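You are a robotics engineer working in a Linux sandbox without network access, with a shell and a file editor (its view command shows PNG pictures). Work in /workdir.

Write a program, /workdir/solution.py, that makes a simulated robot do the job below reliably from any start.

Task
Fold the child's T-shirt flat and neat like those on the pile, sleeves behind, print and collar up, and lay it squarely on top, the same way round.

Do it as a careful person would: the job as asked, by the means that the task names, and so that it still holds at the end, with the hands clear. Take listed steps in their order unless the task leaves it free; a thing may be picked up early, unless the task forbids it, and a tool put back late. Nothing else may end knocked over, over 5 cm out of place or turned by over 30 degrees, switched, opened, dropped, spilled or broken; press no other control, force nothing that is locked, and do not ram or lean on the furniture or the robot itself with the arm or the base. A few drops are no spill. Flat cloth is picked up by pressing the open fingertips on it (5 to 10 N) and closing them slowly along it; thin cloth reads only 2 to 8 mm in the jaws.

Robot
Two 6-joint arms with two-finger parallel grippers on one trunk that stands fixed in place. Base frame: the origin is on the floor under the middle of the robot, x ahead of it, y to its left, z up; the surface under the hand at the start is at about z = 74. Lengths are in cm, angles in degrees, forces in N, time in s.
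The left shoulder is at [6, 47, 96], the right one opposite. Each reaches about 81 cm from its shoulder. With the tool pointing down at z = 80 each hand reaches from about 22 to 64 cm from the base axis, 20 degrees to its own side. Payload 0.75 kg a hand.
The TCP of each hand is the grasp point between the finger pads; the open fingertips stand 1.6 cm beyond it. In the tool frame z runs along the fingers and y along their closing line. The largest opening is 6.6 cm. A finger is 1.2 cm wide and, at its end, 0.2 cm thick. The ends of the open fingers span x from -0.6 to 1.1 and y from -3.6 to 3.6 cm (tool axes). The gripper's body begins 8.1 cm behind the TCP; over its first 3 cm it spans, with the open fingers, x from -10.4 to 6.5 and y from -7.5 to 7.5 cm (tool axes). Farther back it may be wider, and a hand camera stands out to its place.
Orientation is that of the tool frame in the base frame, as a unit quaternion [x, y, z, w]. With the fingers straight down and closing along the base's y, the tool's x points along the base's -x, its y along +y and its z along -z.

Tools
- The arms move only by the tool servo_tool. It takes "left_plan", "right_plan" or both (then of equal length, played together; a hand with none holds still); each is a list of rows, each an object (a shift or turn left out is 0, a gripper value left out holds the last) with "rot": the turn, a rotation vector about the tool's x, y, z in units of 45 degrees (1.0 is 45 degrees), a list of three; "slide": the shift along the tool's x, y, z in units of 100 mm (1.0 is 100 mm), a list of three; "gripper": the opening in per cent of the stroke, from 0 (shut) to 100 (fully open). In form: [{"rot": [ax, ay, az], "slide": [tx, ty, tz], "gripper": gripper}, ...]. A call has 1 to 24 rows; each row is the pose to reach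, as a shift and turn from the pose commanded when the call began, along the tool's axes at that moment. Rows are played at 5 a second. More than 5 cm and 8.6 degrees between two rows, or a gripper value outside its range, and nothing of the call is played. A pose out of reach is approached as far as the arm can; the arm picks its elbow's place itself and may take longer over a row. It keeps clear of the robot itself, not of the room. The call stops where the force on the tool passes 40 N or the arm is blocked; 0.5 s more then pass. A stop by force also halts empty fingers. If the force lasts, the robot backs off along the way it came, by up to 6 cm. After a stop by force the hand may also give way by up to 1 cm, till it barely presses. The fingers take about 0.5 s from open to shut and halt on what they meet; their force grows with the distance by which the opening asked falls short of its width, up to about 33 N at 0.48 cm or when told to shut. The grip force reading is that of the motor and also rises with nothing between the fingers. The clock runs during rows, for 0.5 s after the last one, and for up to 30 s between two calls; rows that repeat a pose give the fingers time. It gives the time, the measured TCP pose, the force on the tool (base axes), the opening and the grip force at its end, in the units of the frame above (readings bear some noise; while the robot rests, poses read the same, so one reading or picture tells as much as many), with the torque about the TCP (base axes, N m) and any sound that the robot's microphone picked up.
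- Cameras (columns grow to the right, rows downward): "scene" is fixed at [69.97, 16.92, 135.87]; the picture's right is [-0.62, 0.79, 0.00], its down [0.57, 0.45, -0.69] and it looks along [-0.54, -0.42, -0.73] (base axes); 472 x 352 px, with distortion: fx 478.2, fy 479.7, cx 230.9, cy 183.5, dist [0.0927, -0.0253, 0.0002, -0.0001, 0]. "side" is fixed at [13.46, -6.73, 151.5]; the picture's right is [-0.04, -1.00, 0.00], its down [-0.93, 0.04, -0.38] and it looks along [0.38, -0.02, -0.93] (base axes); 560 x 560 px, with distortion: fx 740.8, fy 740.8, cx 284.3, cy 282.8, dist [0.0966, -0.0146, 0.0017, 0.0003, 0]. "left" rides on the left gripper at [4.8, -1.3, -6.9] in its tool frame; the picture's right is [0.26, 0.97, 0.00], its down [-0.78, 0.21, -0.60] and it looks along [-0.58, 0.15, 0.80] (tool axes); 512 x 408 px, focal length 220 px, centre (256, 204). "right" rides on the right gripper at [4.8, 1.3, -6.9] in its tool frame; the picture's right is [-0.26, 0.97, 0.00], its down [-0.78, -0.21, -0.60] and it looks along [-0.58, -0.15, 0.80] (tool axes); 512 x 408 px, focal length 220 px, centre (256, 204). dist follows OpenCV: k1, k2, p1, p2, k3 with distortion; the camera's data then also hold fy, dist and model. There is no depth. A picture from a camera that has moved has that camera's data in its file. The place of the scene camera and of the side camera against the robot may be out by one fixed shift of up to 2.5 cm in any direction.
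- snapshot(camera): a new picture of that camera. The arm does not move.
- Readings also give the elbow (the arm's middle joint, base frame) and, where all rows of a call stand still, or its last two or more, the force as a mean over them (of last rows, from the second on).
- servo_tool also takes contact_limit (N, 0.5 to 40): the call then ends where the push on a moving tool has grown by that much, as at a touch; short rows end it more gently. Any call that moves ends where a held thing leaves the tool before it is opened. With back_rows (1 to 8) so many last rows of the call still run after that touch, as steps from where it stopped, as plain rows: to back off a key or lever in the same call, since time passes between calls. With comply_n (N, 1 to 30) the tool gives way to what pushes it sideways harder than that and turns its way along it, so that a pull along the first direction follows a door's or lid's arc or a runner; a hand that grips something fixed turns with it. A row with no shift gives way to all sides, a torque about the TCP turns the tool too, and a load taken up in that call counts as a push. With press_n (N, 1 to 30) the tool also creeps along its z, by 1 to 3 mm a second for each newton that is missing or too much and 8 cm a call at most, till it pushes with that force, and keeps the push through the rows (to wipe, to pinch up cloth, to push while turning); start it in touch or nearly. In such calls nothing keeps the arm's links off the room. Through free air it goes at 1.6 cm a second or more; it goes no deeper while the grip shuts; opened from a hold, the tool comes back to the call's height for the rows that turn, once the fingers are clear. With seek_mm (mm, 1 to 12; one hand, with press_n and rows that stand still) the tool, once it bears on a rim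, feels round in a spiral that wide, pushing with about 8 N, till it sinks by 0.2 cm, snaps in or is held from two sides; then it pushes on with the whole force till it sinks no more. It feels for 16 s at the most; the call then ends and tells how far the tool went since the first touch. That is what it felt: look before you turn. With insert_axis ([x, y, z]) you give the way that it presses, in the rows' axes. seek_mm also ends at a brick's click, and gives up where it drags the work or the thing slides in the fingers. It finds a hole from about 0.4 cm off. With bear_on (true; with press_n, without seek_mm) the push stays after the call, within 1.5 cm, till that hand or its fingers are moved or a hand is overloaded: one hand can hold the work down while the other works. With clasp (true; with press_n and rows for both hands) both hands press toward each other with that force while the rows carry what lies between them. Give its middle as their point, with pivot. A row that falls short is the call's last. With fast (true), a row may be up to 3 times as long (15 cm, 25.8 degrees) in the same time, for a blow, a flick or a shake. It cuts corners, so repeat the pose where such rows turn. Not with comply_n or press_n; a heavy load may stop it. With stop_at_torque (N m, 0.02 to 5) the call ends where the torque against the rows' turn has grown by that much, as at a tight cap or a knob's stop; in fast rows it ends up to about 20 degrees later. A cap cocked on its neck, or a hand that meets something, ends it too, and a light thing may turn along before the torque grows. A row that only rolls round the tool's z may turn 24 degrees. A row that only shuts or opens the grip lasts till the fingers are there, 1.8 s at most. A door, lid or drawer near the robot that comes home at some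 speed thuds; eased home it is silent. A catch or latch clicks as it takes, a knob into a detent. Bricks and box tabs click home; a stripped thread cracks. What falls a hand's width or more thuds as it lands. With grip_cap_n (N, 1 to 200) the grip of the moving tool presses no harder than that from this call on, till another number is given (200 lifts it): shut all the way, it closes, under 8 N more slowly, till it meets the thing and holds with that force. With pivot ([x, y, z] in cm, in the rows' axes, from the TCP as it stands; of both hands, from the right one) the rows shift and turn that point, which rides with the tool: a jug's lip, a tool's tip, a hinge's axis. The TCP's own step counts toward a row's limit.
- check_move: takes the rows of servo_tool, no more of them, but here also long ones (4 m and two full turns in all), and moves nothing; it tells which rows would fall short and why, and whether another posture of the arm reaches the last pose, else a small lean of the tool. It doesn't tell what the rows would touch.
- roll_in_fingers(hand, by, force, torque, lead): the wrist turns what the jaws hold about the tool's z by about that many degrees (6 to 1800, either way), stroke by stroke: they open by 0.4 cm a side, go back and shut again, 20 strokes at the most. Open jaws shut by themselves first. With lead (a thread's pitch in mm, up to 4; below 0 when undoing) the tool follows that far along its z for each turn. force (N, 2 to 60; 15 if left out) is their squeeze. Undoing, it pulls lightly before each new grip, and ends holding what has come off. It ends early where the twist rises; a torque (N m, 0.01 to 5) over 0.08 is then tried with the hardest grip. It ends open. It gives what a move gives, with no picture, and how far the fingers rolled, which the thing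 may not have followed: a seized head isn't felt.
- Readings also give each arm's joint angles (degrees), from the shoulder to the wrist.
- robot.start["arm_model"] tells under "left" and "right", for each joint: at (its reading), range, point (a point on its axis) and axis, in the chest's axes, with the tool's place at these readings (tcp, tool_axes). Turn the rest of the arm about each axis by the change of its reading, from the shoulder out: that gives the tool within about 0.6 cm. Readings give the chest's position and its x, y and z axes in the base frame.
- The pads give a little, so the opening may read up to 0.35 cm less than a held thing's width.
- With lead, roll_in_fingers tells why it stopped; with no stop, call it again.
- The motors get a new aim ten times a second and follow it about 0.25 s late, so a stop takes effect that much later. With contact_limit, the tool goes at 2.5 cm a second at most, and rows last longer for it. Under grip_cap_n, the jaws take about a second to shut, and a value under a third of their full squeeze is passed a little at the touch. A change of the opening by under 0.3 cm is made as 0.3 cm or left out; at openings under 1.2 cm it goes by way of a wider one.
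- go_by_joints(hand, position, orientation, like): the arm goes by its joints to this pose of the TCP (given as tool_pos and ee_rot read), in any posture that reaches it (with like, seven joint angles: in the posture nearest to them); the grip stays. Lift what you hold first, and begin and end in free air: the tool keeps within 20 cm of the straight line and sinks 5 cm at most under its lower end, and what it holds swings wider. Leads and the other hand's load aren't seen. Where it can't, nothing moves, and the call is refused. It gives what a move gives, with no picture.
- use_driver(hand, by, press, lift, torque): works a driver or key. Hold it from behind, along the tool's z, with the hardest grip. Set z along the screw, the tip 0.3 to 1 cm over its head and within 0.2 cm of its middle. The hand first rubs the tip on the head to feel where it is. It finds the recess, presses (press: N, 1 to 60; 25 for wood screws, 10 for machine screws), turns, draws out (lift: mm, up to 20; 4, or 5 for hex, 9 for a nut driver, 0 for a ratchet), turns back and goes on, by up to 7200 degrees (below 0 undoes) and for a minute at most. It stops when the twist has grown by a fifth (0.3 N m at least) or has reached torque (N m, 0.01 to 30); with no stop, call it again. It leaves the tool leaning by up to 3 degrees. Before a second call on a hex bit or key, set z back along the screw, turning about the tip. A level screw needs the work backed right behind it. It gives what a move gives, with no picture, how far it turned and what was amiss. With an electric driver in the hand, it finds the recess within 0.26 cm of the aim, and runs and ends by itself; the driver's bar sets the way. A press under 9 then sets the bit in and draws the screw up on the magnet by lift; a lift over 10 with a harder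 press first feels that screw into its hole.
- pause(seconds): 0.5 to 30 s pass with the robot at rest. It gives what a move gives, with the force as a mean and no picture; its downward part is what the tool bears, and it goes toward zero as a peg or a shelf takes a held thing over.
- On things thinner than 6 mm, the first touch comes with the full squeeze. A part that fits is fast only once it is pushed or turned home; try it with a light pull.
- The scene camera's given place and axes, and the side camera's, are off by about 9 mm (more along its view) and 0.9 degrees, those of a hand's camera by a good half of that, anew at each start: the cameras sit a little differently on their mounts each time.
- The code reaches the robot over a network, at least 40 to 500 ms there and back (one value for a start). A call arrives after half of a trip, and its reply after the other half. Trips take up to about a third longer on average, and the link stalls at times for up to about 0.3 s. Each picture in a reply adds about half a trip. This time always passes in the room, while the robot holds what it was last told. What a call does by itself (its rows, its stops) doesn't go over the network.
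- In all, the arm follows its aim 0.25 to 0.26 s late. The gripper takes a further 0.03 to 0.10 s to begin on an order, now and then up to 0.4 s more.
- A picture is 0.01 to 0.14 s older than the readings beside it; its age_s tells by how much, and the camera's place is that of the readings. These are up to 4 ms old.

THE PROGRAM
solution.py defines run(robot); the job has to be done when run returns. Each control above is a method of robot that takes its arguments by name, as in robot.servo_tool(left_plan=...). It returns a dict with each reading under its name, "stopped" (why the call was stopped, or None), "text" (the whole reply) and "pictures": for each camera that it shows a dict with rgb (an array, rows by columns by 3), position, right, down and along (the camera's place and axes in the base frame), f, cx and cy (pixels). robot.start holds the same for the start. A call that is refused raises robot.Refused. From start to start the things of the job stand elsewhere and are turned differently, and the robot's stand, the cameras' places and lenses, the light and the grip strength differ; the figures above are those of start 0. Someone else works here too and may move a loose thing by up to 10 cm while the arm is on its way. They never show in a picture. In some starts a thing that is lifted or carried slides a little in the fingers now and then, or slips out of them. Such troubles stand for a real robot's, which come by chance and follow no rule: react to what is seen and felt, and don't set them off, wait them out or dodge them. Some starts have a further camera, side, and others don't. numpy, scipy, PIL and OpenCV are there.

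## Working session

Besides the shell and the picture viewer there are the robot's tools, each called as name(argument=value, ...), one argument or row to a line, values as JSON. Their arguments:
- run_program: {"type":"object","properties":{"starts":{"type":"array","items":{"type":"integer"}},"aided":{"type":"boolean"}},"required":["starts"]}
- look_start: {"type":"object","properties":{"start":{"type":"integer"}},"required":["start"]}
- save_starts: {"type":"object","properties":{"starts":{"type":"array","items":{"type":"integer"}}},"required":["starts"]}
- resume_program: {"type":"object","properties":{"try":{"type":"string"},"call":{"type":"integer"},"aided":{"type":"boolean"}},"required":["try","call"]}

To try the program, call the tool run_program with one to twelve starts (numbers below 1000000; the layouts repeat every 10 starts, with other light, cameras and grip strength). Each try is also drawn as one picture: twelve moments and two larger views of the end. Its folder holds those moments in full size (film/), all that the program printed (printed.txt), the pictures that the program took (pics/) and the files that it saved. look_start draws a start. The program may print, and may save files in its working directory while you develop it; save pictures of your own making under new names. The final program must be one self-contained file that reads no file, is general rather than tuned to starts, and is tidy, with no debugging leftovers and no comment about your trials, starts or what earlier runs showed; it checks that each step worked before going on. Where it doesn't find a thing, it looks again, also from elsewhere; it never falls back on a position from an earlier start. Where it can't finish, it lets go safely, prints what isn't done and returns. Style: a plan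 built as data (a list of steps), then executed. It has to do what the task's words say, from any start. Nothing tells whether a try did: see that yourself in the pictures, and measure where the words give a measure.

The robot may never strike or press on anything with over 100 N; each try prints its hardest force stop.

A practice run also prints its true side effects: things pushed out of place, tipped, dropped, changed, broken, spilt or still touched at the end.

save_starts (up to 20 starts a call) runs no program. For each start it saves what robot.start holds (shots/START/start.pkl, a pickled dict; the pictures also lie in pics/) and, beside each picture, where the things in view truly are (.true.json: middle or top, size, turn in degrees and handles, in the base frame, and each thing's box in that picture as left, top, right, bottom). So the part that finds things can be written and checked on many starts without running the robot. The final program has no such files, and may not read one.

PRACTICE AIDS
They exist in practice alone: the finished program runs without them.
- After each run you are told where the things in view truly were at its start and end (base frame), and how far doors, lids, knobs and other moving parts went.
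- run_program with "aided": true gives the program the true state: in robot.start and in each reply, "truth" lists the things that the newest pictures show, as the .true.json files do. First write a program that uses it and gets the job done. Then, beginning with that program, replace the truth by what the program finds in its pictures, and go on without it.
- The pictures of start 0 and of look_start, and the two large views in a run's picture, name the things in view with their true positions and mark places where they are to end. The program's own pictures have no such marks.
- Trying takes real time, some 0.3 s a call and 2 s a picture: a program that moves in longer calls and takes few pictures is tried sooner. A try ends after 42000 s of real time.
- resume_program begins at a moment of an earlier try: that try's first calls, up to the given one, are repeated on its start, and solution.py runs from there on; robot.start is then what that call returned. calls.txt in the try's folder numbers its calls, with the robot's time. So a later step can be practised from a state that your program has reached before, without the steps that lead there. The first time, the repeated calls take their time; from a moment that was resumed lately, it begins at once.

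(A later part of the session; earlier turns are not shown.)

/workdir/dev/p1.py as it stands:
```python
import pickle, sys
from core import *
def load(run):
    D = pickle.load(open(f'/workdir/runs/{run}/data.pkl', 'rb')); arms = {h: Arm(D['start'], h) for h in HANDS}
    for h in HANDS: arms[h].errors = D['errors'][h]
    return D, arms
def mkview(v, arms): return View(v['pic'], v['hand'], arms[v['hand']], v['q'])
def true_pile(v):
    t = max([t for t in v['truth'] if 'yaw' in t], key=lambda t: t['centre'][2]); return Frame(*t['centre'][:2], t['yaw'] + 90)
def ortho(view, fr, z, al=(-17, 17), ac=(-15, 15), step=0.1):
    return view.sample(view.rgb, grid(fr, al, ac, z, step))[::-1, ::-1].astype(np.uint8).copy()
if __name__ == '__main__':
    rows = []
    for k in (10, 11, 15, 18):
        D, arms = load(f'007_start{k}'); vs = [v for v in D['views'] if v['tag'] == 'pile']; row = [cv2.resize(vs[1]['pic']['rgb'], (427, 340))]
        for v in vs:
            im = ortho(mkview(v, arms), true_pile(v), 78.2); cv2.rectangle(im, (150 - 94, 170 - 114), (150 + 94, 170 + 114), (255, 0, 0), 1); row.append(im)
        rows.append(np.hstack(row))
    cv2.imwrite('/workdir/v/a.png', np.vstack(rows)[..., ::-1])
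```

```bash
cd /workdir/dev && cat job.py
```

```text
# ---------------------------------------------------------------- handling cloth

class Hands(Rig):
    """The ways in which the hands touch cloth."""

    def __init__(self, robot, watch):
        super().__init__(robot)
        self.watch = watch       # judges a last look before each touch, and may take the hands up to look better
        self.grips = {}          # where the cloth was last pinched
        self.trail = {}          # the rows along which it was last carried

    def holds(self, hand):
        return 0.14 < self.width(hand) < 1.3

    def land(self, rows):
        """Bring the fingertips down from above to just over these rows."""
        above = {hand: shifted(row, 7 * UP) for hand, row in rows.items()}
        self.move(above)
        if not self.watch([self.view(hand) for hand in rows]):
            self.move(above)
        self.move({hand: shifted(row, 2 * UP) for hand, row in rows.items()}, pace=2.6)
        self.steer(rows, -1.7 * UP)

    def press(self, paths, force):
        """Play rows while pressing on the table; the first rows stand still until the force has built up."""
        done = self.play({hand: [self.goal[hand]] * 2 + path for hand, path in paths.items()}, press_n=force)
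        self.trim.update({hand: np.zeros(3) for hand in paths})
        return done

    def slide(self, start, goal, touches, yaw, spread=0.0, lead=(1, 1, 1), opening=0.0, z=TABLE):
        """Slide cloth from one frame to another under fingertips that press on it and keep it taut.

        The hands draw apart by spread; lead tells how much x, y and heading run ahead of the whole move.
        """
        def row(hand, share):
            frame = start.toward(goal, np.minimum(1, share * vec(*lead)))
            tip = frame.at(*touches[hand], z)
            return tip, self.arms[hand].within_reach(tip, upright(frame.heading + yaw)), opening

        distance, angle = start.off(goal)
        count = int(np.clip(distance / 2 + angle / 5, 4, 19))
        self.land({hand: row(hand, 0) for hand in touches})
        paths = {hand: [] for hand in touches}
        for share in np.linspace(0, 1, count + 1):
            rows = {hand: row(hand, share) for hand in touches}
            middle = np.mean([tip for tip, _, _ in rows.values()], axis=0)
            for hand, now in rows.items():
                apart = unit(heading_of(now[0] - middle)) * spread * (1 + share) / 2
                paths[hand].append(shifted(now, apart + 0.3 * UP))
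        self.press(paths, 4)
        self.play({hand: self.reachable(hand, [shifted(self.goal[hand], vec(0, SIDE[hand] * out, up))
                                               for out, up in ((0, 2), (0, 4.5), (3, 7), (7, 9))])
                   for hand in touches})

    def pinch_row(self, hand, grip, opening, bias):
        """The open hand with its inner finger over a grip's point, raised by the bias angle."""
        arm = self.arms[hand]
        tip = grip.point - opening / 2 * (np.cos(np.radians(bias)) * unit(grip.inward) - np.sin(np.radians(bias)) * UP)
        away = grip.inward + 90 * np.sign(unit(grip.inward + 90) @ (tip - arm.shoulder))
        for angle in np.arange(bias, bias - 12, -0.5):
            rot = tilted(grip.splay, away) @ tilted(angle, grip.inward) @ upright(grip.yaw)
            rot = arm.within_reach(tip, rot, away)
            if rot[2, 2] < -0.8:
                break
        return tip, rot, opening

    def close_on(self, grips, bias):
        """Shut the pressing fingers slowly, each hand moving so that its inner finger stays where it is."""
        paths = {}
        for hand, grip in grips.items():
            tip, rot, opening = self.goal[hand]
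            way = np.cos(np.radians(bias)) * unit(grip.inward) - 0.6 * np.sin(np.radians(bias)) * UP
            paths[hand] = [(tip + way * ((opening - gap) / 2 + JOINT_LAG), rot, gap)
                           for gap in (*np.linspace(opening, min(opening, 1.4), 8), 0, 0, 0)]
        return self.press(paths, 6)

    def pinch(self, grips, opening, bias):
        """Gather edges of cloth: the inner finger presses on it while the outer one closes in from the table."""
        self.grips = grips
        self.land({hand: self.pinch_row(hand, grip, opening, bias) for hand, grip in grips.items()})
        for _ in range(3):
            if self.close_on(grips, bias):
                break
            for hand in grips:
                self.adopt(hand, 0 if self.holds(hand) else self.width(hand))
        if not all(map(self.holds, grips)):
            self.undo_pinch(grips)
            raise Setback("the fingers did not catch the cloth")

    def release(self, strokes, opening=3.0):
        """Open one finger and stroke the gathered edge flat with it, then rise. A stroke is (heading, length, rise)."""
        paths = {}
        for hand, (way, length, rise) in strokes.items():
            tip, rot, _ = self.goal[hand]
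            opened = tip + unit(way) * opening / 2
            rows = [(tip + (opened - tip) * share, rot, opening * share) for share in (0.5, 1, 1)]
            rows += [(opened + (unit(way) * length + UP * rise) * share, rot, opening) for share in shares(3)]
            rows += [shifted(rows[-1], UP * height) for height in (1.75, 3.85, 7)]
            paths[hand] = self.reachable(hand, rows)
        if paths:
            self.play(paths)

    def undo_pinch(self, hands):
        self.release({hand: (self.grips[hand].inward + 180, 1.5, 0.4) for hand in hands})

    def carry(self, paths, undoable=1.0):
        """Carry pinched cloth along rows. If it slips within this share of the way, what is still held is put back."""
        paths = {hand: [self.goal[hand], *self.reachable(hand, path)] for hand, path in paths.items()}
        reached, count = 0, min(map(len, paths.values())) - 1
        for _ in range(4):
            through = self.play({hand: path[reached + 1:] for hand, path in paths.items()})
            reached = count if through else self.nearest_row(paths)
            self.trail = {hand: path[:reached + 1] for hand, path in paths.items()}
            if reached < undoable * (count + 1) and not all(map(self.holds, paths)):
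                self.put_back()
                raise Setback("the cloth slipped from the fingers")
            if reached == count:
                return
        raise GiveUp("the arms are held up while carrying the cloth")

    def nearest_row(self, paths):
        return int(np.argmin(sum(np.linalg.norm([tip - self.pose(hand)[0] for tip, _, _ in path], axis=1)
                                 for hand, path in paths.items())))

    def put_back(self):
        """Go back along the last carry and let go; an empty hand keeps above the cloth."""
        held = list(filter(self.holds, self.trail))
        self.play({hand: self.reachable(hand, [shifted(row, UP * (0 if hand in held else 6)) for row in rows[::-1]])
                   for hand, rows in self.trail.items()})
        self.undo_pinch(held)

    def rest(self, hands):
        self.move({hand: (vec(36, SIDE[hand] * 30, 102), upright(0), STROKE) for hand in hands})

    def withdraw(self):
        """Set down what is still held and take both hands up and away."""
        held = {hand: self.goal[hand] for hand in self.grips if self.holds(hand)}
        if held:
            self.move({hand: shifted(row, min(0, PILE_TOP + 2 - row[0][2]) * UP) for hand, row in held.items()}, pace=2)
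            self.undo_pinch(held)
        self.move({hand: shifted(row, max(0, PILE_TOP + 8 - row[0][2]) * UP) for hand, row in self.goal.items()})
        self.rest(HANDS)


# ---------------------------------------------------------------- the job

# A look has an aim for each hand: (along, across, the hand's yaw, the camera's height, the least lean).
OVERVIEWS = [{"left": (42, 16, 0, 38), "right": (42, -26, 0, 38)},
             {"left": (48, 8, 80, 38), "right": (46, -42, -80, 38)},
             {"left": (36, 30, -40, 38), "right": (50, -12, 40, 36)}]
CALIBRATION_LOOKS = [{"left": (10, 18, -40, 22), "right": (-14, -14, -80, 22)},
                     {"left": (12, 14, 50, 28), "right": (8, -18, 10, 20)},
                     {"left": (-14, 15, 90, 20), "right": (8, -16, 85, 28)}]


class Job:
    """What is known of the shirt and the pile, and the steps that change it."""

    def __init__(self, robot):
        self.hands = Hands(robot, self.watch)
        self.shirt = Piece(None, shirt_shape, (), TABLE + 0.3)
        self.pile = Piece(None, printed_shape, (), PILE_RIM)
        self.pile_doubts = 0     # how often the shirt was put back to measure the pile anew
        self.aims = {"left": (0, 14, 0, 34), "right": (0, -14, 0, 34)}       # the look that last showed the shirt

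    def look(self, frame, aims, z=TABLE):
        self.hands.move({hand: self.hands.viewpoint(hand, frame.at(along, across, z), *stance)
                         for hand, (along, across, *stance) in aims.items()})
        return [self.hands.view(hand) for hand in aims]

    def away_from_pile(self, points):
        """Where the pile cannot be, even if it has been moved."""
        if self.pile.frame is None:
            return nowhere(points)
        return np.linalg.norm(self.pile.frame.local(points), axis=1) > 25

    def look_around(self, shirt):
        """Search the table for the pile and for the shirt in some form; gives the views, or None if one is missing."""
        views = []
        for aims in OVERVIEWS:
            views += self.look(ROOM, aims)
            pile, pile_score = search(views, self.pile, self.away_from_pile)
            found, shirt_score = search(views, shirt, pile.covers)
            if min(pile_score, shirt_score) > LEAST_SCORE:
                self.shirt, self.pile = found, pile
                return views
        return None

    def measure(self, guess):
        """Look at the shirt closely; True if it lies about as guessed."""
        views = self.look(guess.frame, self.aims)
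        shirt = fit(views, guess, self.pile.covers)
        bare, stray, seen = compare(views, shirt, self.pile.covers)
        if bare + stray > MOST_MISFIT or seen < 0.5:
            return False
        self.shirt = shirt
        return True

    def locate(self, aims, expected, *others):
        """Find the shirt, searching the table if need be; False if it has not the expected form but one of the others."""
        self.aims = aims
        if self.measure(expected):
            return True
        for form in (expected, *others):
            if self.look_around(form) and self.measure(self.shirt):
                return form is expected
        raise GiveUp("the shirt is out of shape or out of sight")

    def find_again(self):
        if self.shirt.frame is not None:
            self.locate(self.aims, self.shirt)

    def watch(self, views):
        """True if the views show the shirt where it was; else it is found again, and a setback raised if it has moved."""
        frame = self.shirt.frame
        bare, stray, _ = compare(views, self.shirt, self.pile.covers)
        if bare + stray < MOST_CHANGE and fit(views, self.shirt.rigid(), self.pile.covers, swing=1).frame.near(frame, 1.5, 5):
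            return True
        self.find_again()
        if not self.shirt.frame.near(frame, 1.0, 4):
            raise Setback("the shirt has moved")
        return False

    def survey(self):
        """Find both things, and calibrate the arms and their cameras on the outline of the spread shirt."""
        hands = self.hands
        for _ in range(3):
            first = [hands.view(hand) for hand in HANDS]
            views = self.look_around(self.shirt)
            if views is None:
                raise GiveUp("the spread shirt or the pile is not to be seen")
            views = first + views + [view for aims in CALIBRATION_LOOKS for view in self.look(self.shirt.frame, aims)]
            frame, fits = calibrate(views, hands.arms, self.shirt.frame)
            hands.goal.update({hand: (*hands.pose(hand), STROKE) for hand in HANDS})
            if len(fits) >= 6 and min(fits) > 0.5:
                self.shirt = self.shirt.at(frame)
                self.pile, _ = search(views, self.pile, self.away_from_pile)
                return
        raise GiveUp("the views of the shirt do not agree")

    def shift(self, goal, aims, tolerance=(3.5, 8), **how):
        """Slide the shirt until it lies near a goal."""
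        for _ in range(3):
            if self.shirt.frame.near(goal, *tolerance):
                return
            self.hands.slide(self.shirt.frame, goal, **how)
            self.locate(aims, self.shirt.at(goal))
        if not self.shirt.frame.near(goal, *np.multiply(2, tolerance)):
            raise GiveUp("the shirt does not slide along with the fingers")

    def check_fold(self, aims, folded):
        if not self.locate(aims, folded, self.shirt):
            raise Setback("the fold did not stay")

    def fold_side(self, side, crease, lay, aims):
        """Fold a side over by its cuff and its hem corner.

        The crease is given by its distances from the middle line at hem and shoulder; lay gives each hand's
        height as it lets go, and the length and rise of its stroke.
        """
        frame, hands = self.shirt.frame, self.hands
        hem, shoulder = frame.at(-MIDDLE, side * crease[0]), frame.at(SHOULDERS - MIDDLE, side * crease[1])
        along = unit(heading_of(shoulder - hem))
        inward, twists = frame.heading - side * 90, {"left": side * 15, "right": 0}
        edges = {"left": frame.at(CUFF[0] - MIDDLE, side * CUFF[1]), "right": frame.at(2 - MIDDLE, side * PATTERN[1, 1])}
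        hands.pinch({hand: Grip(edges[hand] + 3.2 * unit(inward + twist), inward + twist, frame.heading + twist)
                     for hand, twist in twists.items()}, opening=5.4, bias=2)
        paths = {}
        for hand, grip in hands.grips.items():
            foot = hem + along * ((grip.point - hem) @ along)
            last = (2 * foot - grip.point + lay[hand][0] * UP, upright(frame.heading - twists[hand]), 0)
            rise = 0.85 * np.linalg.norm(foot - grip.point)
            paths[hand] = [shifted(blend(hands.goal[hand], last, (1 - np.cos(angle)) / 2), rise * np.sin(angle) * UP)
                           for angle in np.pi * shares(16)]
        hands.carry(paths, undoable=0.5)
        hands.steer(HANDS)
        hands.release({hand: (inward - twists[hand], *lay[hand][1:]) for hand in HANDS})
        if self.shirt.sizes:
            other_hem, other_shoulder = self.shirt.sizes
            folded = Piece(frame, strip_shape, ((other_hem + crease[0]) / 2, other_shoulder, crease[1]), TABLE + 0.5)
        else:
            folded = self.shirt._replace(sizes=crease)
        self.check_fold(aims, folded)

    def fold_in_half(self, aims, roundness=0.35, left_grip=5.5, via_height=19.5, depth=3.9, short=3.4, high=24.0, lay_lean=12, right_in=1.8, apart=0.3):
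        """Lift the strip by its shoulders, which draws the hem near, and lay them down on the hem."""
        hands, strip = self.hands, self.shirt
        _, left, right = strip.sizes
        bar = strip.frame.moved(SHOULDERS - MIDDLE - depth, (left - right) / 2).reversed()
        across = {"left": left_grip, "right": -max((left + right) / 2 - right_in, 6.6)}
        splay = {"left": 12, "right": 28}
        hands.pinch({hand: Grip(bar.at(0, across[hand]), bar.heading - SIDE[hand] * 10, bar.heading + SIDE[hand] * 80,
                                splay[hand]) for hand in HANDS}, opening=6.0, bias=3)

        def row(hand, frame, height, laid=0.0):
            rot = tilted(lay_lean * laid, frame.heading + 180) @ upright(frame.heading + SIDE[hand] * 88)
            rot = tilted(splay[hand] + laid * (splay["right"] - splay[hand]), frame.heading - SIDE[hand] * 90) @ rot
            return frame.at(0, across[hand] + SIDE[hand] * apart, TABLE + height), rot, 0

        top = bar.moved(NEAREST - bar.centre[0])
        hands.carry({hand: [row(hand, bar.toward(top, share ** 2), high * share) for share in shares(11)]
                     for hand in HANDS}, undoable=0.3)

        lying = 47.3 - high
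        guess = strip.rigid().at(top.moved(lying - MIDDLE).reversed())
        found = fit([hands.view(hand) for hand in HANDS], guess,
                    lambda points: (top.local(points)[:, 0] < lying - 10) | self.pile.covers(points), swing=1)
        hem = (found if found.frame.near(guess.frame, 4, 10) else guess).frame.moved(-MIDDLE).reversed()

        via, end = hem.moved(-20), hem.moved(-short)
        paths = {}
        for hand in HANDS:
            paths[hand] = [row(hand, top.toward(via, share), high + (via_height - high) * share) for share in shares(3)]
            for share in shares(11):
                forth = (1 - roundness) * share + roundness * np.sin(share * np.pi / 2)
                up = (1 - roundness) * (1 - share) + roundness * np.cos(share * np.pi / 2)
                paths[hand].append(row(hand, via.toward(end, forth), 2.4 + (via_height - 2.4) * up, share))
        hands.carry(paths, undoable=0)
        hands.steer(HANDS)
        hands.release({hand: (end.heading, 3.0, 0.4) for hand in HANDS})
        self.check_fold(aims, Piece(hem.moved(3.0 - FOLDED[0] / 2), printed_shape, FOLDED, TABLE + 1.2))

    def measure_pile(self):
        self.hands.rest(["left"])
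        for yaw in (90, 0, -60):
            views = self.look(self.pile.frame, {"right": (0, 0, yaw, 33)}, self.pile.top)
            guess, score = search(views, self.pile, lambda points: self.away_from_pile(points) | self.shirt.covers(points))
            if score > LEAST_SCORE:
                self.pile = fit(views, guess, self.shirt.covers)
                bare, stray, seen = compare(views, self.pile, self.shirt.covers)
                if bare + stray < MOST_CHANGE and seen > 0.7:
                    return
        raise GiveUp("the pile is not to be seen")

    def dock(self, gap=25, touch=(-1, 0), yaw=0):
        goal = self.pile.frame.moved(0, gap)
        self.shift(goal, {"right": (0, -2, goal.heading + 90, 35)}, (3, 8), touches={"right": touch}, yaw=yaw, opening=6.0, z=TABLE + 1)

    def tow(self, lift=15, depth=4.0, along=0.0, bias=12, brush=1.5, beyond=1.0, power=4, twist=0, ahead=0.4):
        """Pinch the side of the packet that faces the pile, raise it and draw the packet over the pile."""
        hands, shirt, pile = self.hands, self.shirt.frame, self.pile.frame
        hitch = depth - np.clip(self.shirt.sizes[1], 16.5, 21) / 2
        grip = Grip(shirt.at(along, hitch), shirt.heading + 90, shirt.heading)
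        hands.pinch({"right": grip}, opening=6.4, bias=bias)
        raised = (grip.point - 1.5 * unit(grip.inward) + lift * UP, upright(shirt.heading), 0)
        hands.carry({"right": between(hands.goal["right"], raised, 6)})
        if self.pile_doubts < 2 and not shows_print(hands.view("right"), pile, PILE_TOP):
            self.pile_doubts += 1
            hands.put_back()
            raise Setback("the pile seems to have moved")
        above = (pile.at(along + ahead, hitch - beyond, raised[0][2]), upright(pile.heading + twist), 0)
        drop = raised[0][2] - PILE_TOP - 2.5
        hands.carry({"right": [shifted(blend(raised, above, share), -drop * share ** power * UP) for share in shares(16)]})
        hands.steer(["right"], -1.5 * UP)
        hands.release({"right": (pile.heading - 90, brush, 0.8)}, opening=4.5)

    def inspect(self):
        """Compare the laid shirt with the pile under it."""
        pile = self.pile.frame
        views = self.look(pile, {"right": (0, -2, pile.heading + 90, 35)}, PILE_TOP)
        shirt = fit(views, Piece(pile, printed_shape, FOLDED, PILE_TOP + 1.2), nowhere)
        bare, stray, seen = compare(views, shirt, nowhere)
        edges = np.abs(pile.local(shirt.frame.centre)) + np.abs(np.subtract(shirt.sizes, FOLDED)) / 2
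        if edges.max() > 2.5 or shirt.frame.off(pile)[1] > 10 or bare + stray > MOST_CHANGE or seen < 0.5:
            raise GiveUp("the shirt does not lie neatly and squarely on the pile")


# After a setback the shirt is found again, and the work resumes that many steps back.
Step = namedtuple("Step", "name action back arguments", defaults=[0, {}])

PLAN = [
    Step("find the shirt and the pile", Job.survey),
    Step("turn the shirt sideways", Job.shift, 0, dict(
        goal=Frame(49, 11, 75), touches={"left": (14, 14), "right": (-16, -13.5)}, yaw=-15, spread=1.0,
        lead=(2.5, 1.5, 1), aims={"left": (12, 12, 0, 34), "right": (-14, 7, 0, 34)})),
    Step("fold the near side in", Job.fold_side, 1, dict(
        side=1, crease=(10.1, 11.6), lay={"left": (1.5, 3.0, 0.4), "right": (1.5, 3.0, 0.4)},
        aims={"left": (12, 4, 0, 34), "right": (-14, 4, 0, 34)})),
    Step("draw the shirt nearer", Job.shift, 0, dict(
        goal=Frame(31.5, 13, 90), touches={"left": (13.5, 5.5), "right": (-18.5, 5.5)}, yaw=-90, spread=0.5,
        aims={"left": (12, 0, 0, 34), "right": (-14, 0, 0, 34)})),
    Step("fold the far side in", Job.fold_side, 1, dict(
        side=-1, crease=(10.0, 10.4), lay={"left": (2.0, 3.0, 0.4), "right": (1.5, 2.0, 1.0)},
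        aims={"left": (12, 2, 0, 34), "right": (-14, 2, 0, 34)})),
    Step("turn the collar toward the robot", Job.shift, 0, dict(
        goal=Frame(47.5, -1, 180), touches={"left": (18.5, 0), "right": (-7, 0)}, yaw=-110, spread=0.7,
        aims={"left": (3, -5, 90, 34, 15), "right": (3, 5, -90, 34, 25)})),
    Step("fold the shirt in half", Job.fold_in_half, 1, dict(
        aims={"left": (0, 5, 80, 34, 15), "right": (0, -5, -80, 34, 25)})),
    Step("measure the pile", Job.measure_pile),
    Step("slide the shirt beside the pile", Job.dock, 1),
    Step("lay the shirt on the pile", Job.tow, 2),
    Step("make sure that it lies squarely", Job.inspect),
]


def execute(job, refused):
    """Work through the plan; gives the steps that are not done."""
    position, setbacks = 0, 0
    try:
        while position < len(PLAN):
            step = PLAN[position]
            try:
                step.action(job, **step.arguments)
                position += 1
            except Setback as setback:
                setbacks += 1
                if setbacks > MOST_SETBACKS:
                    raise
                print(f"Trying again to {step.name}: {setback}.")
                job.find_again()
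                position -= step.back
    except (GiveUp, refused) as reason:
        print(f"Giving up: {reason}.")
    return PLAN[position:]


def run(robot):
    job = Job(robot)
    left = execute(job, robot.Refused)
    try:
        job.hands.withdraw()
    except (GiveUp, robot.Refused) as reason:
        print(f"The hands could not be taken clear: {reason}.")
    print("Not done: " + "; ".join(step.name for step in left) + "." if left else "The shirt lies folded on the pile.")
```

```bash
cd /workdir/dev && cat mk.sh && cat v12.py && cat hooks.py tail.py && cat ev.py look.py
```

```text
cd /workdir/dev; cat core.py hooks.py job.py tail.py $1 > ../solution.py
def V(half, stroke=None, **tow): return dict(half=half, tow=tow, stroke=stroke)
S1 = ((-6, -6.5), (-2.5, -0.5), 0.0, 3); S2 = ((-5, -4), (-2.5, 0), 6.0, 3); S3 = ((-3, -4), (-5, -2), 0.0, 1.5)
VAR = {0: V({}, S1, along=-1.2), 1: V({}, S2, along=-2.5), 2: V(dict(left_grip=4.8), S1, along=-1.2, power=2), 3: V(dict(apart=0.7), S3, along=-3.5), 4: V(dict(right_in=2.4), S2, along=-1.2, depth=3.0),
       5: V({}, S3, along=-1.2, depth=5.0), 6: V(dict(left_grip=4.8, apart=0.7), S1, along=-2.0, depth=3.0, power=2), 7: V(dict(depth=4.5, short=4.0), S2, along=-2.0, lift=13.5),
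       8: V(dict(apart=0.7, right_in=1.2), S1, along=0, twist=-6), 9: V(dict(depth=3.4, short=3.0), S3, along=-2.0, bias=6)}
wrap_function('shows_print', lambda r, *a: print("PRINT", r))
def extra(job):
    rig = job.hands; (a, b), (da, db), opening, force = VAR[J['layout']]['stroke']; pile = job.pile.frame; J['step'] = rig.tag = 'stroke'
    rig.watch = lambda views: True; row = lambda s: (lambda tip: (tip, rig.arms['right'].within_reach(tip, upright(pile.heading)), opening))(pile.at(a + s * da, b + s * db, PILE_TOP + 1.6))
    rig.land({'right': row(0)}); rig.press({'right': [row(0)] * 3 + [row(s) for s in shares(5)]}, force)
    rig.play({'right': [shifted(rig.goal['right'], h * UP) for h in (2, 4.5, 8)]})
    J['step'] = 'laid'; job.look(pile, {"right": (0, -2, pile.heading + 90, 35)}, PILE_TOP); print("LAID", piles(rig), rig.true())

import builtins, pickle, time
np.set_printoptions(precision=2, suppress=True, linewidth=200)
def print(*a):
    with open('log.txt', 'a') as f: builtins.print(*a, file=f)
DATA = dict(views=[], calls=[], marks=[])
class DevRobot:
    def __init__(s, r): s.r = r; s.start = r.start; s.Refused = r.Refused; s.n = 0; s.truth = r.start.get('truth', [])
    def __getattr__(s, k):
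        def f(**kw):
            s.n += 1; out = getattr(s.r, k)(**kw)
            if 'truth' in out and k == 'snapshot': s.truth = out['truth']
            return out
        return f
_Rig = Rig
class Rig(_Rig):
    def __init__(s, robot):
        DATA['start'] = robot.start; s.tag = ''; super().__init__(DevRobot(robot))
    def play(s, paths, **kw):
        t = time.time(); ok = super().play(paths, **kw); L = s.reply
        out = f"[{s.robot.n}] {s.tag} t={L.get('time_s')} real={time.time()-t:.0f}" + (f" STOP={L['stopped']}" if L['stopped'] else "") + (" press" if kw else "")
        for h in paths:
            p, R = s.pose(h); g = paths[h][-1]
            out += f" | {h[0]} p={np.round(p,1)} e={np.round(p-g[0],1)} re={np.round(rotvec_of(R@g[1].T),1)} F={L[h+'_force']} w={L[h+'_grip_width']} g={L[h+'_grasp_force']}"
            DATA['calls'].append(dict(n=s.robot.n, hand=h, q=s.angles(h), order=s.order[h], F=L[h + '_force'], M=L[h + '_torque'], press=bool(kw)))
        print(' '.join(out.split()))
        if L['stopped'] or any(np.linalg.norm(s.pose(h)[0] - paths[h][-1][0]) > 3 for h in paths): print('TEXT', L.get('text', '')[:400].replace('\n', ' / '))
        return ok
    def view(s, hand):
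        pic = s.robot.snapshot(camera=hand)["pictures"][hand]
        DATA['views'].append(dict(n=s.robot.n, tag=s.tag, hand=hand, pic=pic, q=s.angles(hand), errors=s.arms[hand].errors.copy(), truth=s.robot.truth))
        return View(pic, hand, s.arms[hand], s.angles(hand))
    def peek(s, *cams):
        for c in cams:
            if c in s.robot.start['pictures']: s.robot.snapshot(camera=c)
    def save(s):
        DATA['errors'] = {h: s.arms[h].errors for h in HANDS}; pickle.dump(DATA, open('data.pkl', 'wb'))
    def true(s):
        for t in s.robot.truth:
            if 'own_corners' in t: return f"TRUE corners {np.array(t['own_corners'])[:, :2].tolist()} neck {t['neck']} top {t['top_z']} open {t['lies_open']}"


# ---- dev instrumentation
Frame.__repr__ = lambda s: f"({s.centre[0]:.1f}, {s.centre[1]:.1f}) h {s.heading:.1f}"
def wrap_method(cls, name, before=None, after=None):
    f = getattr(cls, name)
    def g(s, *a, **k):
        if before: before(s, *a, **k)
        r = f(s, *a, **k)
        if after: after(s, r, *a, **k)
        return r
    setattr(cls, name, g)
def wrap_function(name, after):
    f = globals()[name]
    def g(*a, **k):
        r = f(*a, **k); after(r, *a, **k); return r
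    globals()[name] = g
J = {'step': ''}
def sub(rig, what): rig.tag = J['step'] + ' ' + what
def _fit(r, views, piece, *a, **k):
    print("FIT", J['rig'].tag, "guess", piece.frame, "->", r.frame, np.array(r.sizes), J['rig'].true())
    DATA['marks'].append(dict(n=J['rig'].robot.n, tag=J['rig'].tag, frame=(*r.frame.centre[:2], r.frame.heading), sizes=r.sizes))
wrap_function('fit', _fit)
wrap_function('search', lambda r, *a, **k: print("SEARCH", r[0].frame, round(r[1], 2)))
wrap_function('compare', lambda r, *a, **k: print("COMPARE", J['rig'].tag, r[0], r[1], round(r[2], 2)))
wrap_function('calibrate', lambda r, v, arms, f: print("CAL", r[0], np.array(r[1]), arms["left"].errors, arms["right"].errors, J['rig'].true()))
def _pressed(s, r, paths, force):
    if force >= 6:
        print("PINCH", s.tag, r, {h: s.width(h) for h in paths}); t = s.tag; s.tag += 'ed'
        for h in paths: s.view(h)
        s.tag = t
wrap_method(Hands, 'press', after=_pressed)
wrap_method(Hands, 'pinch', before=lambda s, *a, **k: sub(s, 'pinch'))
wrap_method(Hands, 'slide', before=lambda s, *a, **k: sub(s, 'slide'))
wrap_method(Hands, 'carry', before=lambda s, *a, **k: sub(s, 'carry'))
def _release(s, ways, *a, **k):
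    sub(s, 'release')
    for h in ways: s.view(h)
    print("RELEASE", s.tag, s.true())
wrap_method(Hands, 'release', before=_release)
wrap_method(Job, 'look', before=lambda s, *a, **k: sub(s.hands, 'look'))
wrap_method(Job, '__init__', after=lambda s, *a: J.update(job=s, rig=s.hands))
def piles(rig): return [(t['centre'], t['yaw'] + 90) for t in rig.robot.truth if 'yaw' in t]
def laid(job, tag, stances):
    rig = job.hands; J['step'] = tag
    for yaw, ht, lean in stances: job.look(job.pile.frame, {"right": (0, 0, job.pile.frame.heading + yaw, ht, lean)}, 79)
    print("LAID", tag, job.pile.frame, piles(rig), rig.true()); rig.save()
PILES = {0: (41.8, -45.9), 1: (45.2, -32.6), 2: (43.3, -32.3), 3: (41.5, -40.5), 4: (48.2, -34.6), 5: (51.1, -56.3), 6: (38.8, -52.4), 7: (43.7, -50.4), 8: (42.3, -28.5), 9: (39.6, -35.3)}
def layout(job):
    c = job.pile.frame.centre[:2]; p = piles(job.hands)
    if p: c = max(p, key=lambda t: t[0][2])[0][:2]
    return min(PILES, key=lambda k: np.linalg.norm(np.subtract(PILES[k], c)))
TAGS = "survey turned near dragged far strip half pile dock tow final".split()
def _step(tag, action):
    def g(job, **arguments):
        J['step'] = job.hands.tag = tag
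        if tag != 'survey':
            if 'layout' not in J: J['layout'] = layout(job); print("LAYOUT", J['layout'], VAR.get(J['layout']))
            arguments = dict(arguments, **VAR.get(J['layout'], {}).get(tag, {}))
        try: action(job, **arguments)
        finally:
            if tag == 'final': extra(job)
            job.hands.save()
    return g
PLAN = [s._replace(action=_step(t, s.action)) for t, s in zip(TAGS, PLAN)]
"""usage: ev.py out runs... -> truth measures of the laid shirt and top views"""
import sys, re
from p1 import *
np.set_printoptions(precision=1, suppress=True, linewidth=220, sign=' ')
ims = []
for run in sys.argv[2:]:
    D, arms = load(run); L = open(f'/workdir/runs/{run}/log.txt').read()
    vs = [v for v in D['views'] if v['tag'] == __import__('os').environ.get('T', 'final look')]
    if not vs: print(run, 'no end', re.findall(r'(?:Giving|Trying).*', L)); continue
    v = vs[0]; pl = true_pile(v); t = [t for t in v['truth'] if 'own_corners' in t][0]
    C = pl.local(np.array(t['corners'])); C = C[np.argsort(np.arctan2(C[:, 1], C[:, 0]))]; O = pl.local(np.array(t['own_corners'])); N = pl.local(np.array(t['neck']))
    tops = re.findall(r'FIT (half|dock) look.* top ([\d.]+)', L)
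    print(run[4:].ljust(9), 'along', C[[0, 3, 1, 2], 0], 'across', C[:, 1], 'neck', N, round(t['neck'][2] - 78.2, 1), 'hem', O[:2].ravel(), 'cuffs', O[2:, 1], 'top', [round(float(z) - 74, 1) for _, z in tops], round(t['top_z'] - 78.2, 1), re.findall(r'(?:Giving|Trying).*', L) or '')
    im = ortho(mkview(v, arms), pl, 80.0, (-16, 16), (-12.8, 12.8)); cv2.rectangle(im, (128 - 94, 160 - 114), (128 + 94, 160 + 114), (255, 0, 0), 1)
    cv2.putText(im, run[4:], (3, 14), 0, 0.5, (255, 0, 0), 1); ims.append(im[:320, :256])
ims += [np.zeros_like(ims[0])] * (-len(ims) % 6)
cv2.imwrite(sys.argv[1], np.vstack([np.hstack(ims[i:i + 6]) for i in range(0, len(ims), 6)])[..., ::-1])
"""usage: look.py out.png cols 'tag regex' runs...  -> rectified composite of each look"""
import sys, re
from p1 import *
def groups(D):
    out = []
    for v in D['views']:
        if out and out[-1][-1]['tag'] == v['tag'] and out[-1][-1]['n'] == v['n'] - 1: out[-1].append(v)
        else: out.append([v])
    return out
def composite(g, arms, fr, z, al, ac, step):
    P = grid(fr, al, ac, z, step); acc = np.zeros(P.shape); best = np.full(P.shape[:2], 1e9)
    for v in g:
        V = mkview(v, arms); im = V.sample(V.rgb, P); ok = im.max(2) > 0; dark = cv2.GaussianBlur(((im.max(2) - im.min(2) < 22) & (im.max(2) < 110)).astype(np.float32), (0, 0), 2) > 0.4
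        cost = np.linalg.norm(P[..., :2] - V.camera()[0][:2], axis=2) + 200 * dark + 1e9 * ~ok; m = cost < best; acc[m] = im[m]; best[m] = cost[m]
    return acc[::-1, ::-1].astype(np.uint8).copy()
if __name__ == '__main__':
    out, cols, pat = sys.argv[1], int(sys.argv[2]), sys.argv[3]; ims = []; R = float(__import__('os').environ.get('R', 27)); N = int(__import__('os').environ.get('N', 320))
    for run in sys.argv[4:]:
        D, arms = load(run)
        for g in groups(D):
            if re.search(pat, g[0]['tag']):
                t = [t for t in g[-1]['truth'] if 'own_corners' in t]
                if not t: continue
                c = t[0]['centre']; im = composite(g, arms, Frame(c[0], c[1], 0), c[2], (-R, R), (-R, R), 2 * R / N)[:N, :N].copy()
                cv2.putText(im, f"{run[4:]} {g[0]['tag']} {g[0]['n']}", (3, 14), 0, 0.45, (255, 0, 0), 1); ims.append(im)
    ims += [np.zeros_like(ims[0])] * (-len(ims) % cols)
    cv2.imwrite(out, np.vstack([np.hstack(ims[i:i + cols]) for i in range(0, len(ims), cols)])[..., ::-1])
```

```bash
cd /workdir/dev && ls ../runs && python3 ev.py /tmp/ev11.png $(cd ../runs; ls -d 011_*) && python3 ev.py /tmp/ev12.png $(cd ../runs; ls -d 012_*) && T='laid look' python3 ev.py /tmp/ev12b.png $(cd ../runs; ls -d 012_*); cat v11.py; cat ../runs/011_*24*/printed.txt | head -40
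```

```text
002_start0
003_start0
003_start1
003_start2
004_start0
004_start1
004_start10
004_start17
004_start19
004_start5
004_start7
004_start8
004_start9
005_start0
005_start13
005_start19
005_start2
005_start4
005_start6
006_start0
006_start1
006_start2
006_start3
006_start4
006_start5
006_start8
006_start9
007_start10
007_start11
007_start12
007_start13
007_start14
007_start15
007_start16
007_start17
007_start18
007_start19
008_start0
008_start1
008_start11
008_start13
008_start2
008_start3
008_start4
008_start5
008_start6
008_start7
008_start8
008_start9
009_start0
009_start1
009_start10
009_start16
009_start2
009_start3
009_start4
009_start5
009_start6
009_start7
009_start8
009_start9
010_start0
010_start1
010_start11
010_start12
010_start13
010_start14
010_start15
010_start18
010_start4
010_start5
010_start6
010_start9
011_start20
011_start21
011_start22
011_start23
011_start24
011_start25
011_start26
011_start27
011_start28
011_start29
011_start31
011_start35
012_start30
012_start32
012_start33
012_start34
012_start36
012_start37
012_start38
012_start39
012_start40
012_start41
012_start45
012_start51
start20   along [ -9.2 -11.6   9.8   7.7] across [-9.3 -7.9 10.7  8.2] neck [10.  -0.4] 0.1 hem [ 7.8  5.   8.1 -2.1] cuffs [ 2.9 -3. ] top [4.1, 3.4] 4.1 
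start21   along [-10.5 -10.9   9.3   9.1] across [-9.7 -9.8  8.1  7.7] neck [ 9.8 -1.2] 0.1 hem [ 7.4  2.2  7.1 -4.9] cuffs [ 2.4 -0.5] top [4.3, 4.3] 4.1 
start22   along [-10.1 -12.3   8.9   7.4] across [-10.9  -8.3  10.4   7.5] neck [ 8.4  0.8] 0.5 hem [ 8.   3.6  6.6 -5.4] cuffs [ 2.4  8.6] top [3.9, 3.7] 3.7 
start23   along [ -9.5 -11.1   9.6   7.7] across [-9.4 -9.1  9.6  7.6] neck [ 9.6 -0.6] 0.1 hem [ 8.2  3.1  7.6 -4. ] cuffs [ 2.8 -5.4] top [3.8, 3.8] 4.0 
start24   along [ -9.5 -11.6   9.3   8.4] across [-8.5 -7.8 10.6  8.6] neck [ 9.7  1.3] 0.1 hem [ 7.8  4.6  6.9 -3.4] cuffs [ 5.  3.] top [3.4, 3.3] 3.3 
start25   along [ -9.5 -12.2   9.1   6.8] across [-9.7 -8.6 10.6  7.6] neck [ 9.2  0.3] 0.1 hem [ 7.4  3.9  6.5 -3.2] cuffs [ 4.4  6.9] top [4.1, 3.9] 3.8 
start26   along [-10.2  -9.7   9.4   9.3] across [-8.2 -8.5  9.9  9. ] neck [ 9.8 -0.2] 0.6 hem [ 9.4  2.8  8.7 -3.9] cuffs [ 4.6 -1.5] top [3.8, 3.8] 4.1 
start27   along [-10.  -11.3  10.    6. ] across [-9.  -9.6 11.2  8.5] neck [ 9.9 -0.4] 0.1 hem [ 6.8  5.   6.7 -3.7] cuffs [ 3.9  0.8] top [3.6, 3.6] 4.3 
start28   along [-9.3 -9.2  9.3  7.3] across [-10.1  -8.   11.2   8.9] neck [ 7.7  1.3] 0.7 hem [ 8.   4.9  7.5 -4. ] cuffs [ 3.   5.7] top [4.9, 4.6] 4.6 
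start29   along [-10.9 -10.1   8.9   9.8] across [ -8.4 -10.4   8.4   9.2] neck [10.3 -1.2] 0.1 hem [ 7.2  3.2  6.5 -5.7] cuffs [ 3.6  6.5] top [4.4, 4.2] 4.2 
start31   along [ -9.9 -12.   10.1   8.3] across [-10.6  -8.8   9.2   8.1] neck [ 8.6 -0.9] 0.1 hem [ 5.8  3.3  6.4 -5.3] cuffs [ 2.5  1.7] top [4.6, 4.0] 4.4 
start35   along [-9.8 -9.8  9.1  8.2] across [-8.9 -8.7 11.1 10. ] neck [ 8.6 -0. ] 0.2 hem [ 8.3  5.8  7.8 -4.3] cuffs [ 1.6  6.5] top [4.6, 4.4] 4.4 
start30   along [ -9.6 -12.9   8.2   7.3] across [-10.5  -6.9  11.3   7.9] neck [ 9.1  0.3] 0.5 hem [ 6.5  7.   6.  -3.1] cuffs [ 4.  -1.4] top [3.7, 3.5] 3.9 ['Giving up: the shirt does not lie neatly and squarely on the pile.']
start32   along [-10.9 -12.9   8.1   7.5] across [-6.7 -6.6 12.1 10.7] neck [ 8.6  3. ] 0.1 hem [ 6.6  6.3  5.6 -1.2] cuffs [ 7.1 -0.1] top [3.6, 3.2] 3.3 
start33   along [ -9.6 -14.5   4.9   3.7] across [-10.6  -4.3  12.5   7.1] neck [ 5.8  4.1] 0.4 hem [ 4.8  6.4  3.1 -0.7] cuffs [ 5.2  4.5] top [5.7, 5.7, 5.4] 5.1 ['Giving up: the shirt does not lie neatly and squarely on the pile.']
start34   along [ -9.5 -13.    9.4   7. ] across [-9.2 -6.1 11.7  7.7] neck [ 9.1  2.3] 0.1 hem [ 6.7  5.7  6.5 -2.2] cuffs [ 5.2  3.4] top [3.7, 3.7] 3.6 ['Giving up: the shirt does not lie neatly and squarely on the pile.']
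start36   along [-10.7 -12.    9.2   8.1] across [-7.5 -5.1 11.2 10.8] neck [ 7.8  1.5] 0.3 hem [ 6.6  5.   5.6 -1.9] cuffs [ 5.4 -2. ] top [3.6, 3.4] 3.5 
start37   along [-10.  -13.9   8.    6.4] across [-9.8 -5.5 11.2  8.1] neck [ 8.   1.1] 0.5 hem [ 5.   5.2  5.6 -1.9] cuffs [ 4.6 -2.6] top [3.2, 3.2] 3.9 
start38   along [ -9.9 -11.5   9.5   7. ] across [-9.  -8.6 11.2  8.2] neck [ 9.9  0.5] 0.1 hem [ 8.1  6.1  7.2 -3.8] cuffs [ 3.8  1.2] top [4.0, 3.8] 3.9 
start39   along [ -9.6 -13.2   9.6   7. ] across [-10.4  -6.9  10.5   7.6] neck [ 8.3  1.4] 0.8 hem [ 6.3  5.2  6.1 -4.3] cuffs [ 1.7  0.8] top [3.9, 3.6] 3.8 
start40   along [-10.  -13.6   9.9   4.7] across [-10.5  -8.3  11.7   7.7] neck [ 8.3  0.2] 0.1 hem [ 5.3  5.3  6.1 -2.5] cuffs [ 3.7  1. ] top [4.0, 3.7] 3.9 ['Giving up: the shirt does not lie neatly and squarely on the pile.']
start41   along [ -9.8 -14.4   7.4   5.6] across [-11.3  -7.3  10.8   6.7] neck [ 7.3  0.9] 0.1 hem [ 4.8  3.9  4.5 -2.7] cuffs [ 3.3 -2.3] top [4.1, 4.2] 4.3 ['Giving up: the shirt does not lie neatly and squarely on the pile.']
start45   along [ -9.8 -11.9   9.7   7. ] across [-9.6 -7.1 10.9  7.5] neck [ 9.   1.5] 0.1 hem [ 7.2  4.4  7.1 -2.4] cuffs [ 5.   3.1] top [3.6, 3.5] 3.9 
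start51   along [ -9.1 -14.6   9.1   2.8] across [-11.7  -1.8  12.1   5.9] neck [ 6.2  2.2] 0.3 hem [ 4.7  6.   5.4 -3.5] cuffs [ 4.3  4.6] top [4.7, 3.9] 4.0 ['Giving up: the shirt does not lie neatly and squarely on the pile.']
start30   along [-10.2 -13.    8.2   7.3] across [-10.5  -6.8  11.3   8.1] neck [ 9.   0.2] 0.7 hem [ 6.5  7.1  5.9 -2.9] cuffs [ 4.1 -1.5] top [3.7, 3.5] 3.8 ['Giving up: the shirt does not lie neatly and squarely on the pile.']
start32   along [-12.2 -13.2   7.3   7.6] across [-6.7 -7.  11.9 10.9] neck [ 8.3  2.6] 0.1 hem [ 6.7  6.2  5.5 -1.3] cuffs [ 7.  -0.2] top [3.6, 3.2] 3.1 
start33   along [-12.8 -15.1   3.1   2.7] across [-11.3  -7.3   9.7   7.5] neck [ 4.4  1.3] 0.5 hem [ 3.3  4.   2.4 -3.2] cuffs [ 3.1  2.5] top [5.7, 5.7, 5.4] 5.1 ['Giving up: the shirt does not lie neatly and squarely on the pile.']
start34   along [ -9.7 -13.2   8.9   7.2] across [-9.7 -6.8 11.4  8. ] neck [ 8.8  1.9] 0.1 hem [ 6.8  5.7  6.4 -2.5] cuffs [ 5.2  3.3] top [3.7, 3.7] 3.1 ['Giving up: the shirt does not lie neatly and squarely on the pile.']
start36   along [-11.6 -12.1   8.6   8.2] across [-7.5 -5.9 11.  11.1] neck [ 7.8  1.2] 0.3 hem [ 6.6  5.   5.5 -2. ] cuffs [ 5.4 -2.2] top [3.6, 3.4] 3.3 
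start37   along [-10.6 -13.9   7.9   6.4] across [-9.8 -5.8 11.3  8.3] neck [ 7.9  0.8] 0.7 hem [ 5.   5.3  5.5 -1.9] cuffs [ 4.6 -2.6] top [3.2, 3.2] 3.7 
start38   along [-11.1 -11.8   8.2   7. ] across [-9.2 -9.6 11.1  8.5] neck [ 9.3 -0.2] 0.1 hem [ 8.1  6.   7.  -4. ] cuffs [ 3.7  1.2] top [4.0, 3.8] 3.6 
start39   along [-10.3 -13.3   8.4   5.5] across [-10.7  -8.2  11.4   7.7] neck [ 7.8  0.4] 0.9 hem [ 6.3  5.1  5.9 -4.4] cuffs [ 1.4  0.7] top [3.9, 3.6] 3.8 
start40   along [-10.9 -13.8   9.3   4.5] across [-10.8  -8.7  11.7   7.6] neck [ 8.3  0.2] 0.1 hem [ 5.2  5.4  6.  -2.4] cuffs [ 3.8  1. ] top [4.0, 3.7] 3.1 ['Giving up: the shirt does not lie neatly and squarely on the pile.']
start41   along [-10.6 -14.3   6.9   5.4] across [-11.4  -8.   10.7   7. ] neck [ 7.4  0.9] 0.1 hem [ 4.7  3.9  4.4 -2.8] cuffs [ 3.3 -2.2] top [4.1, 4.2] 3.9 ['Giving up: the shirt does not lie neatly and squarely on the pile.']
start45   along [-13.6 -13.7   5.2   5. ] across [-10.3 -10.2   8.7   7.6] neck [ 5.7 -1.7] 0.3 hem [ 4.6  1.8  3.9 -4.8] cuffs [ 2.9  0.9] top [3.6, 3.5] 3.3 
start51   along [-10.  -14.3   7.5   2.9] across [-11.7  -5.   12.1   6.2] neck [ 6.4  1.7] 0.5 hem [ 4.7  6.   5.1 -3.4] cuffs [ 4.2  4.6] top [4.7, 3.9] 3.8 ['Giving up: the shirt does not lie neatly and squarely on the pile.']
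MOST_CHANGE = 80
def V(r, lg, yaw, **tow): return dict(half=dict(roundness=r, left_grip=lg), dock=dict(yaw=yaw), tow=tow)
VAR = {0: V(0.0, 5.5, 0), 1: V(0.35, 7.2, 0), 2: V(0.0, 7.2, 90, brush=3), 3: V(0.15, 5.5, 0, depth=3.5), 4: V(0.35, 5.5, 90, brush=3), 5: V(0.15, 7.2, 0, lift=16),
       6: V(0.0, 5.5, 90, depth=3.5, brush=2.5), 7: V(0.6, 5.5, 0, lift=14), 8: V(0.15, 7.2, 90, brush=0.5), 9: V(0.6, 7.2, 0, along=-0.8)}
def extra(job):
    laid(job, 'laid', ((0, 35, 0),))
```

View /tmp/ev11.png

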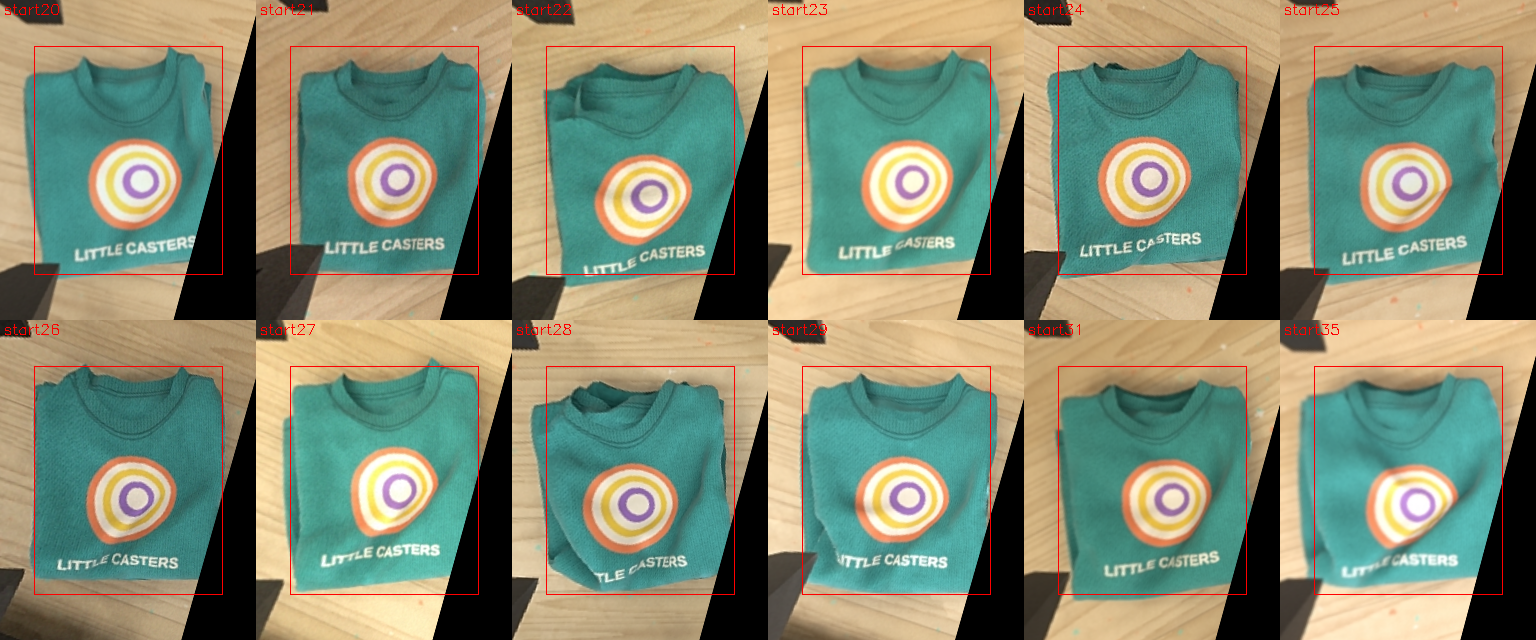

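```bash
cd /workdir; ls runs/011_start24; cat runs/011_start24/printed.txt | head -40; ls start0/pics; cat start0/pics/000_scene.true.json 2>/dev/null | head -80; ls shots | head
```

```text
calls.txt
data.pkl
film
film.png
log.txt
pics
printed.txt
solution.py
000_left.json
000_left.png
000_right.json
000_right.png
000_scene.json
000_scene.png
000_side.json
000_side.png
0
1
10
11
12
13
14
15
16
17
```

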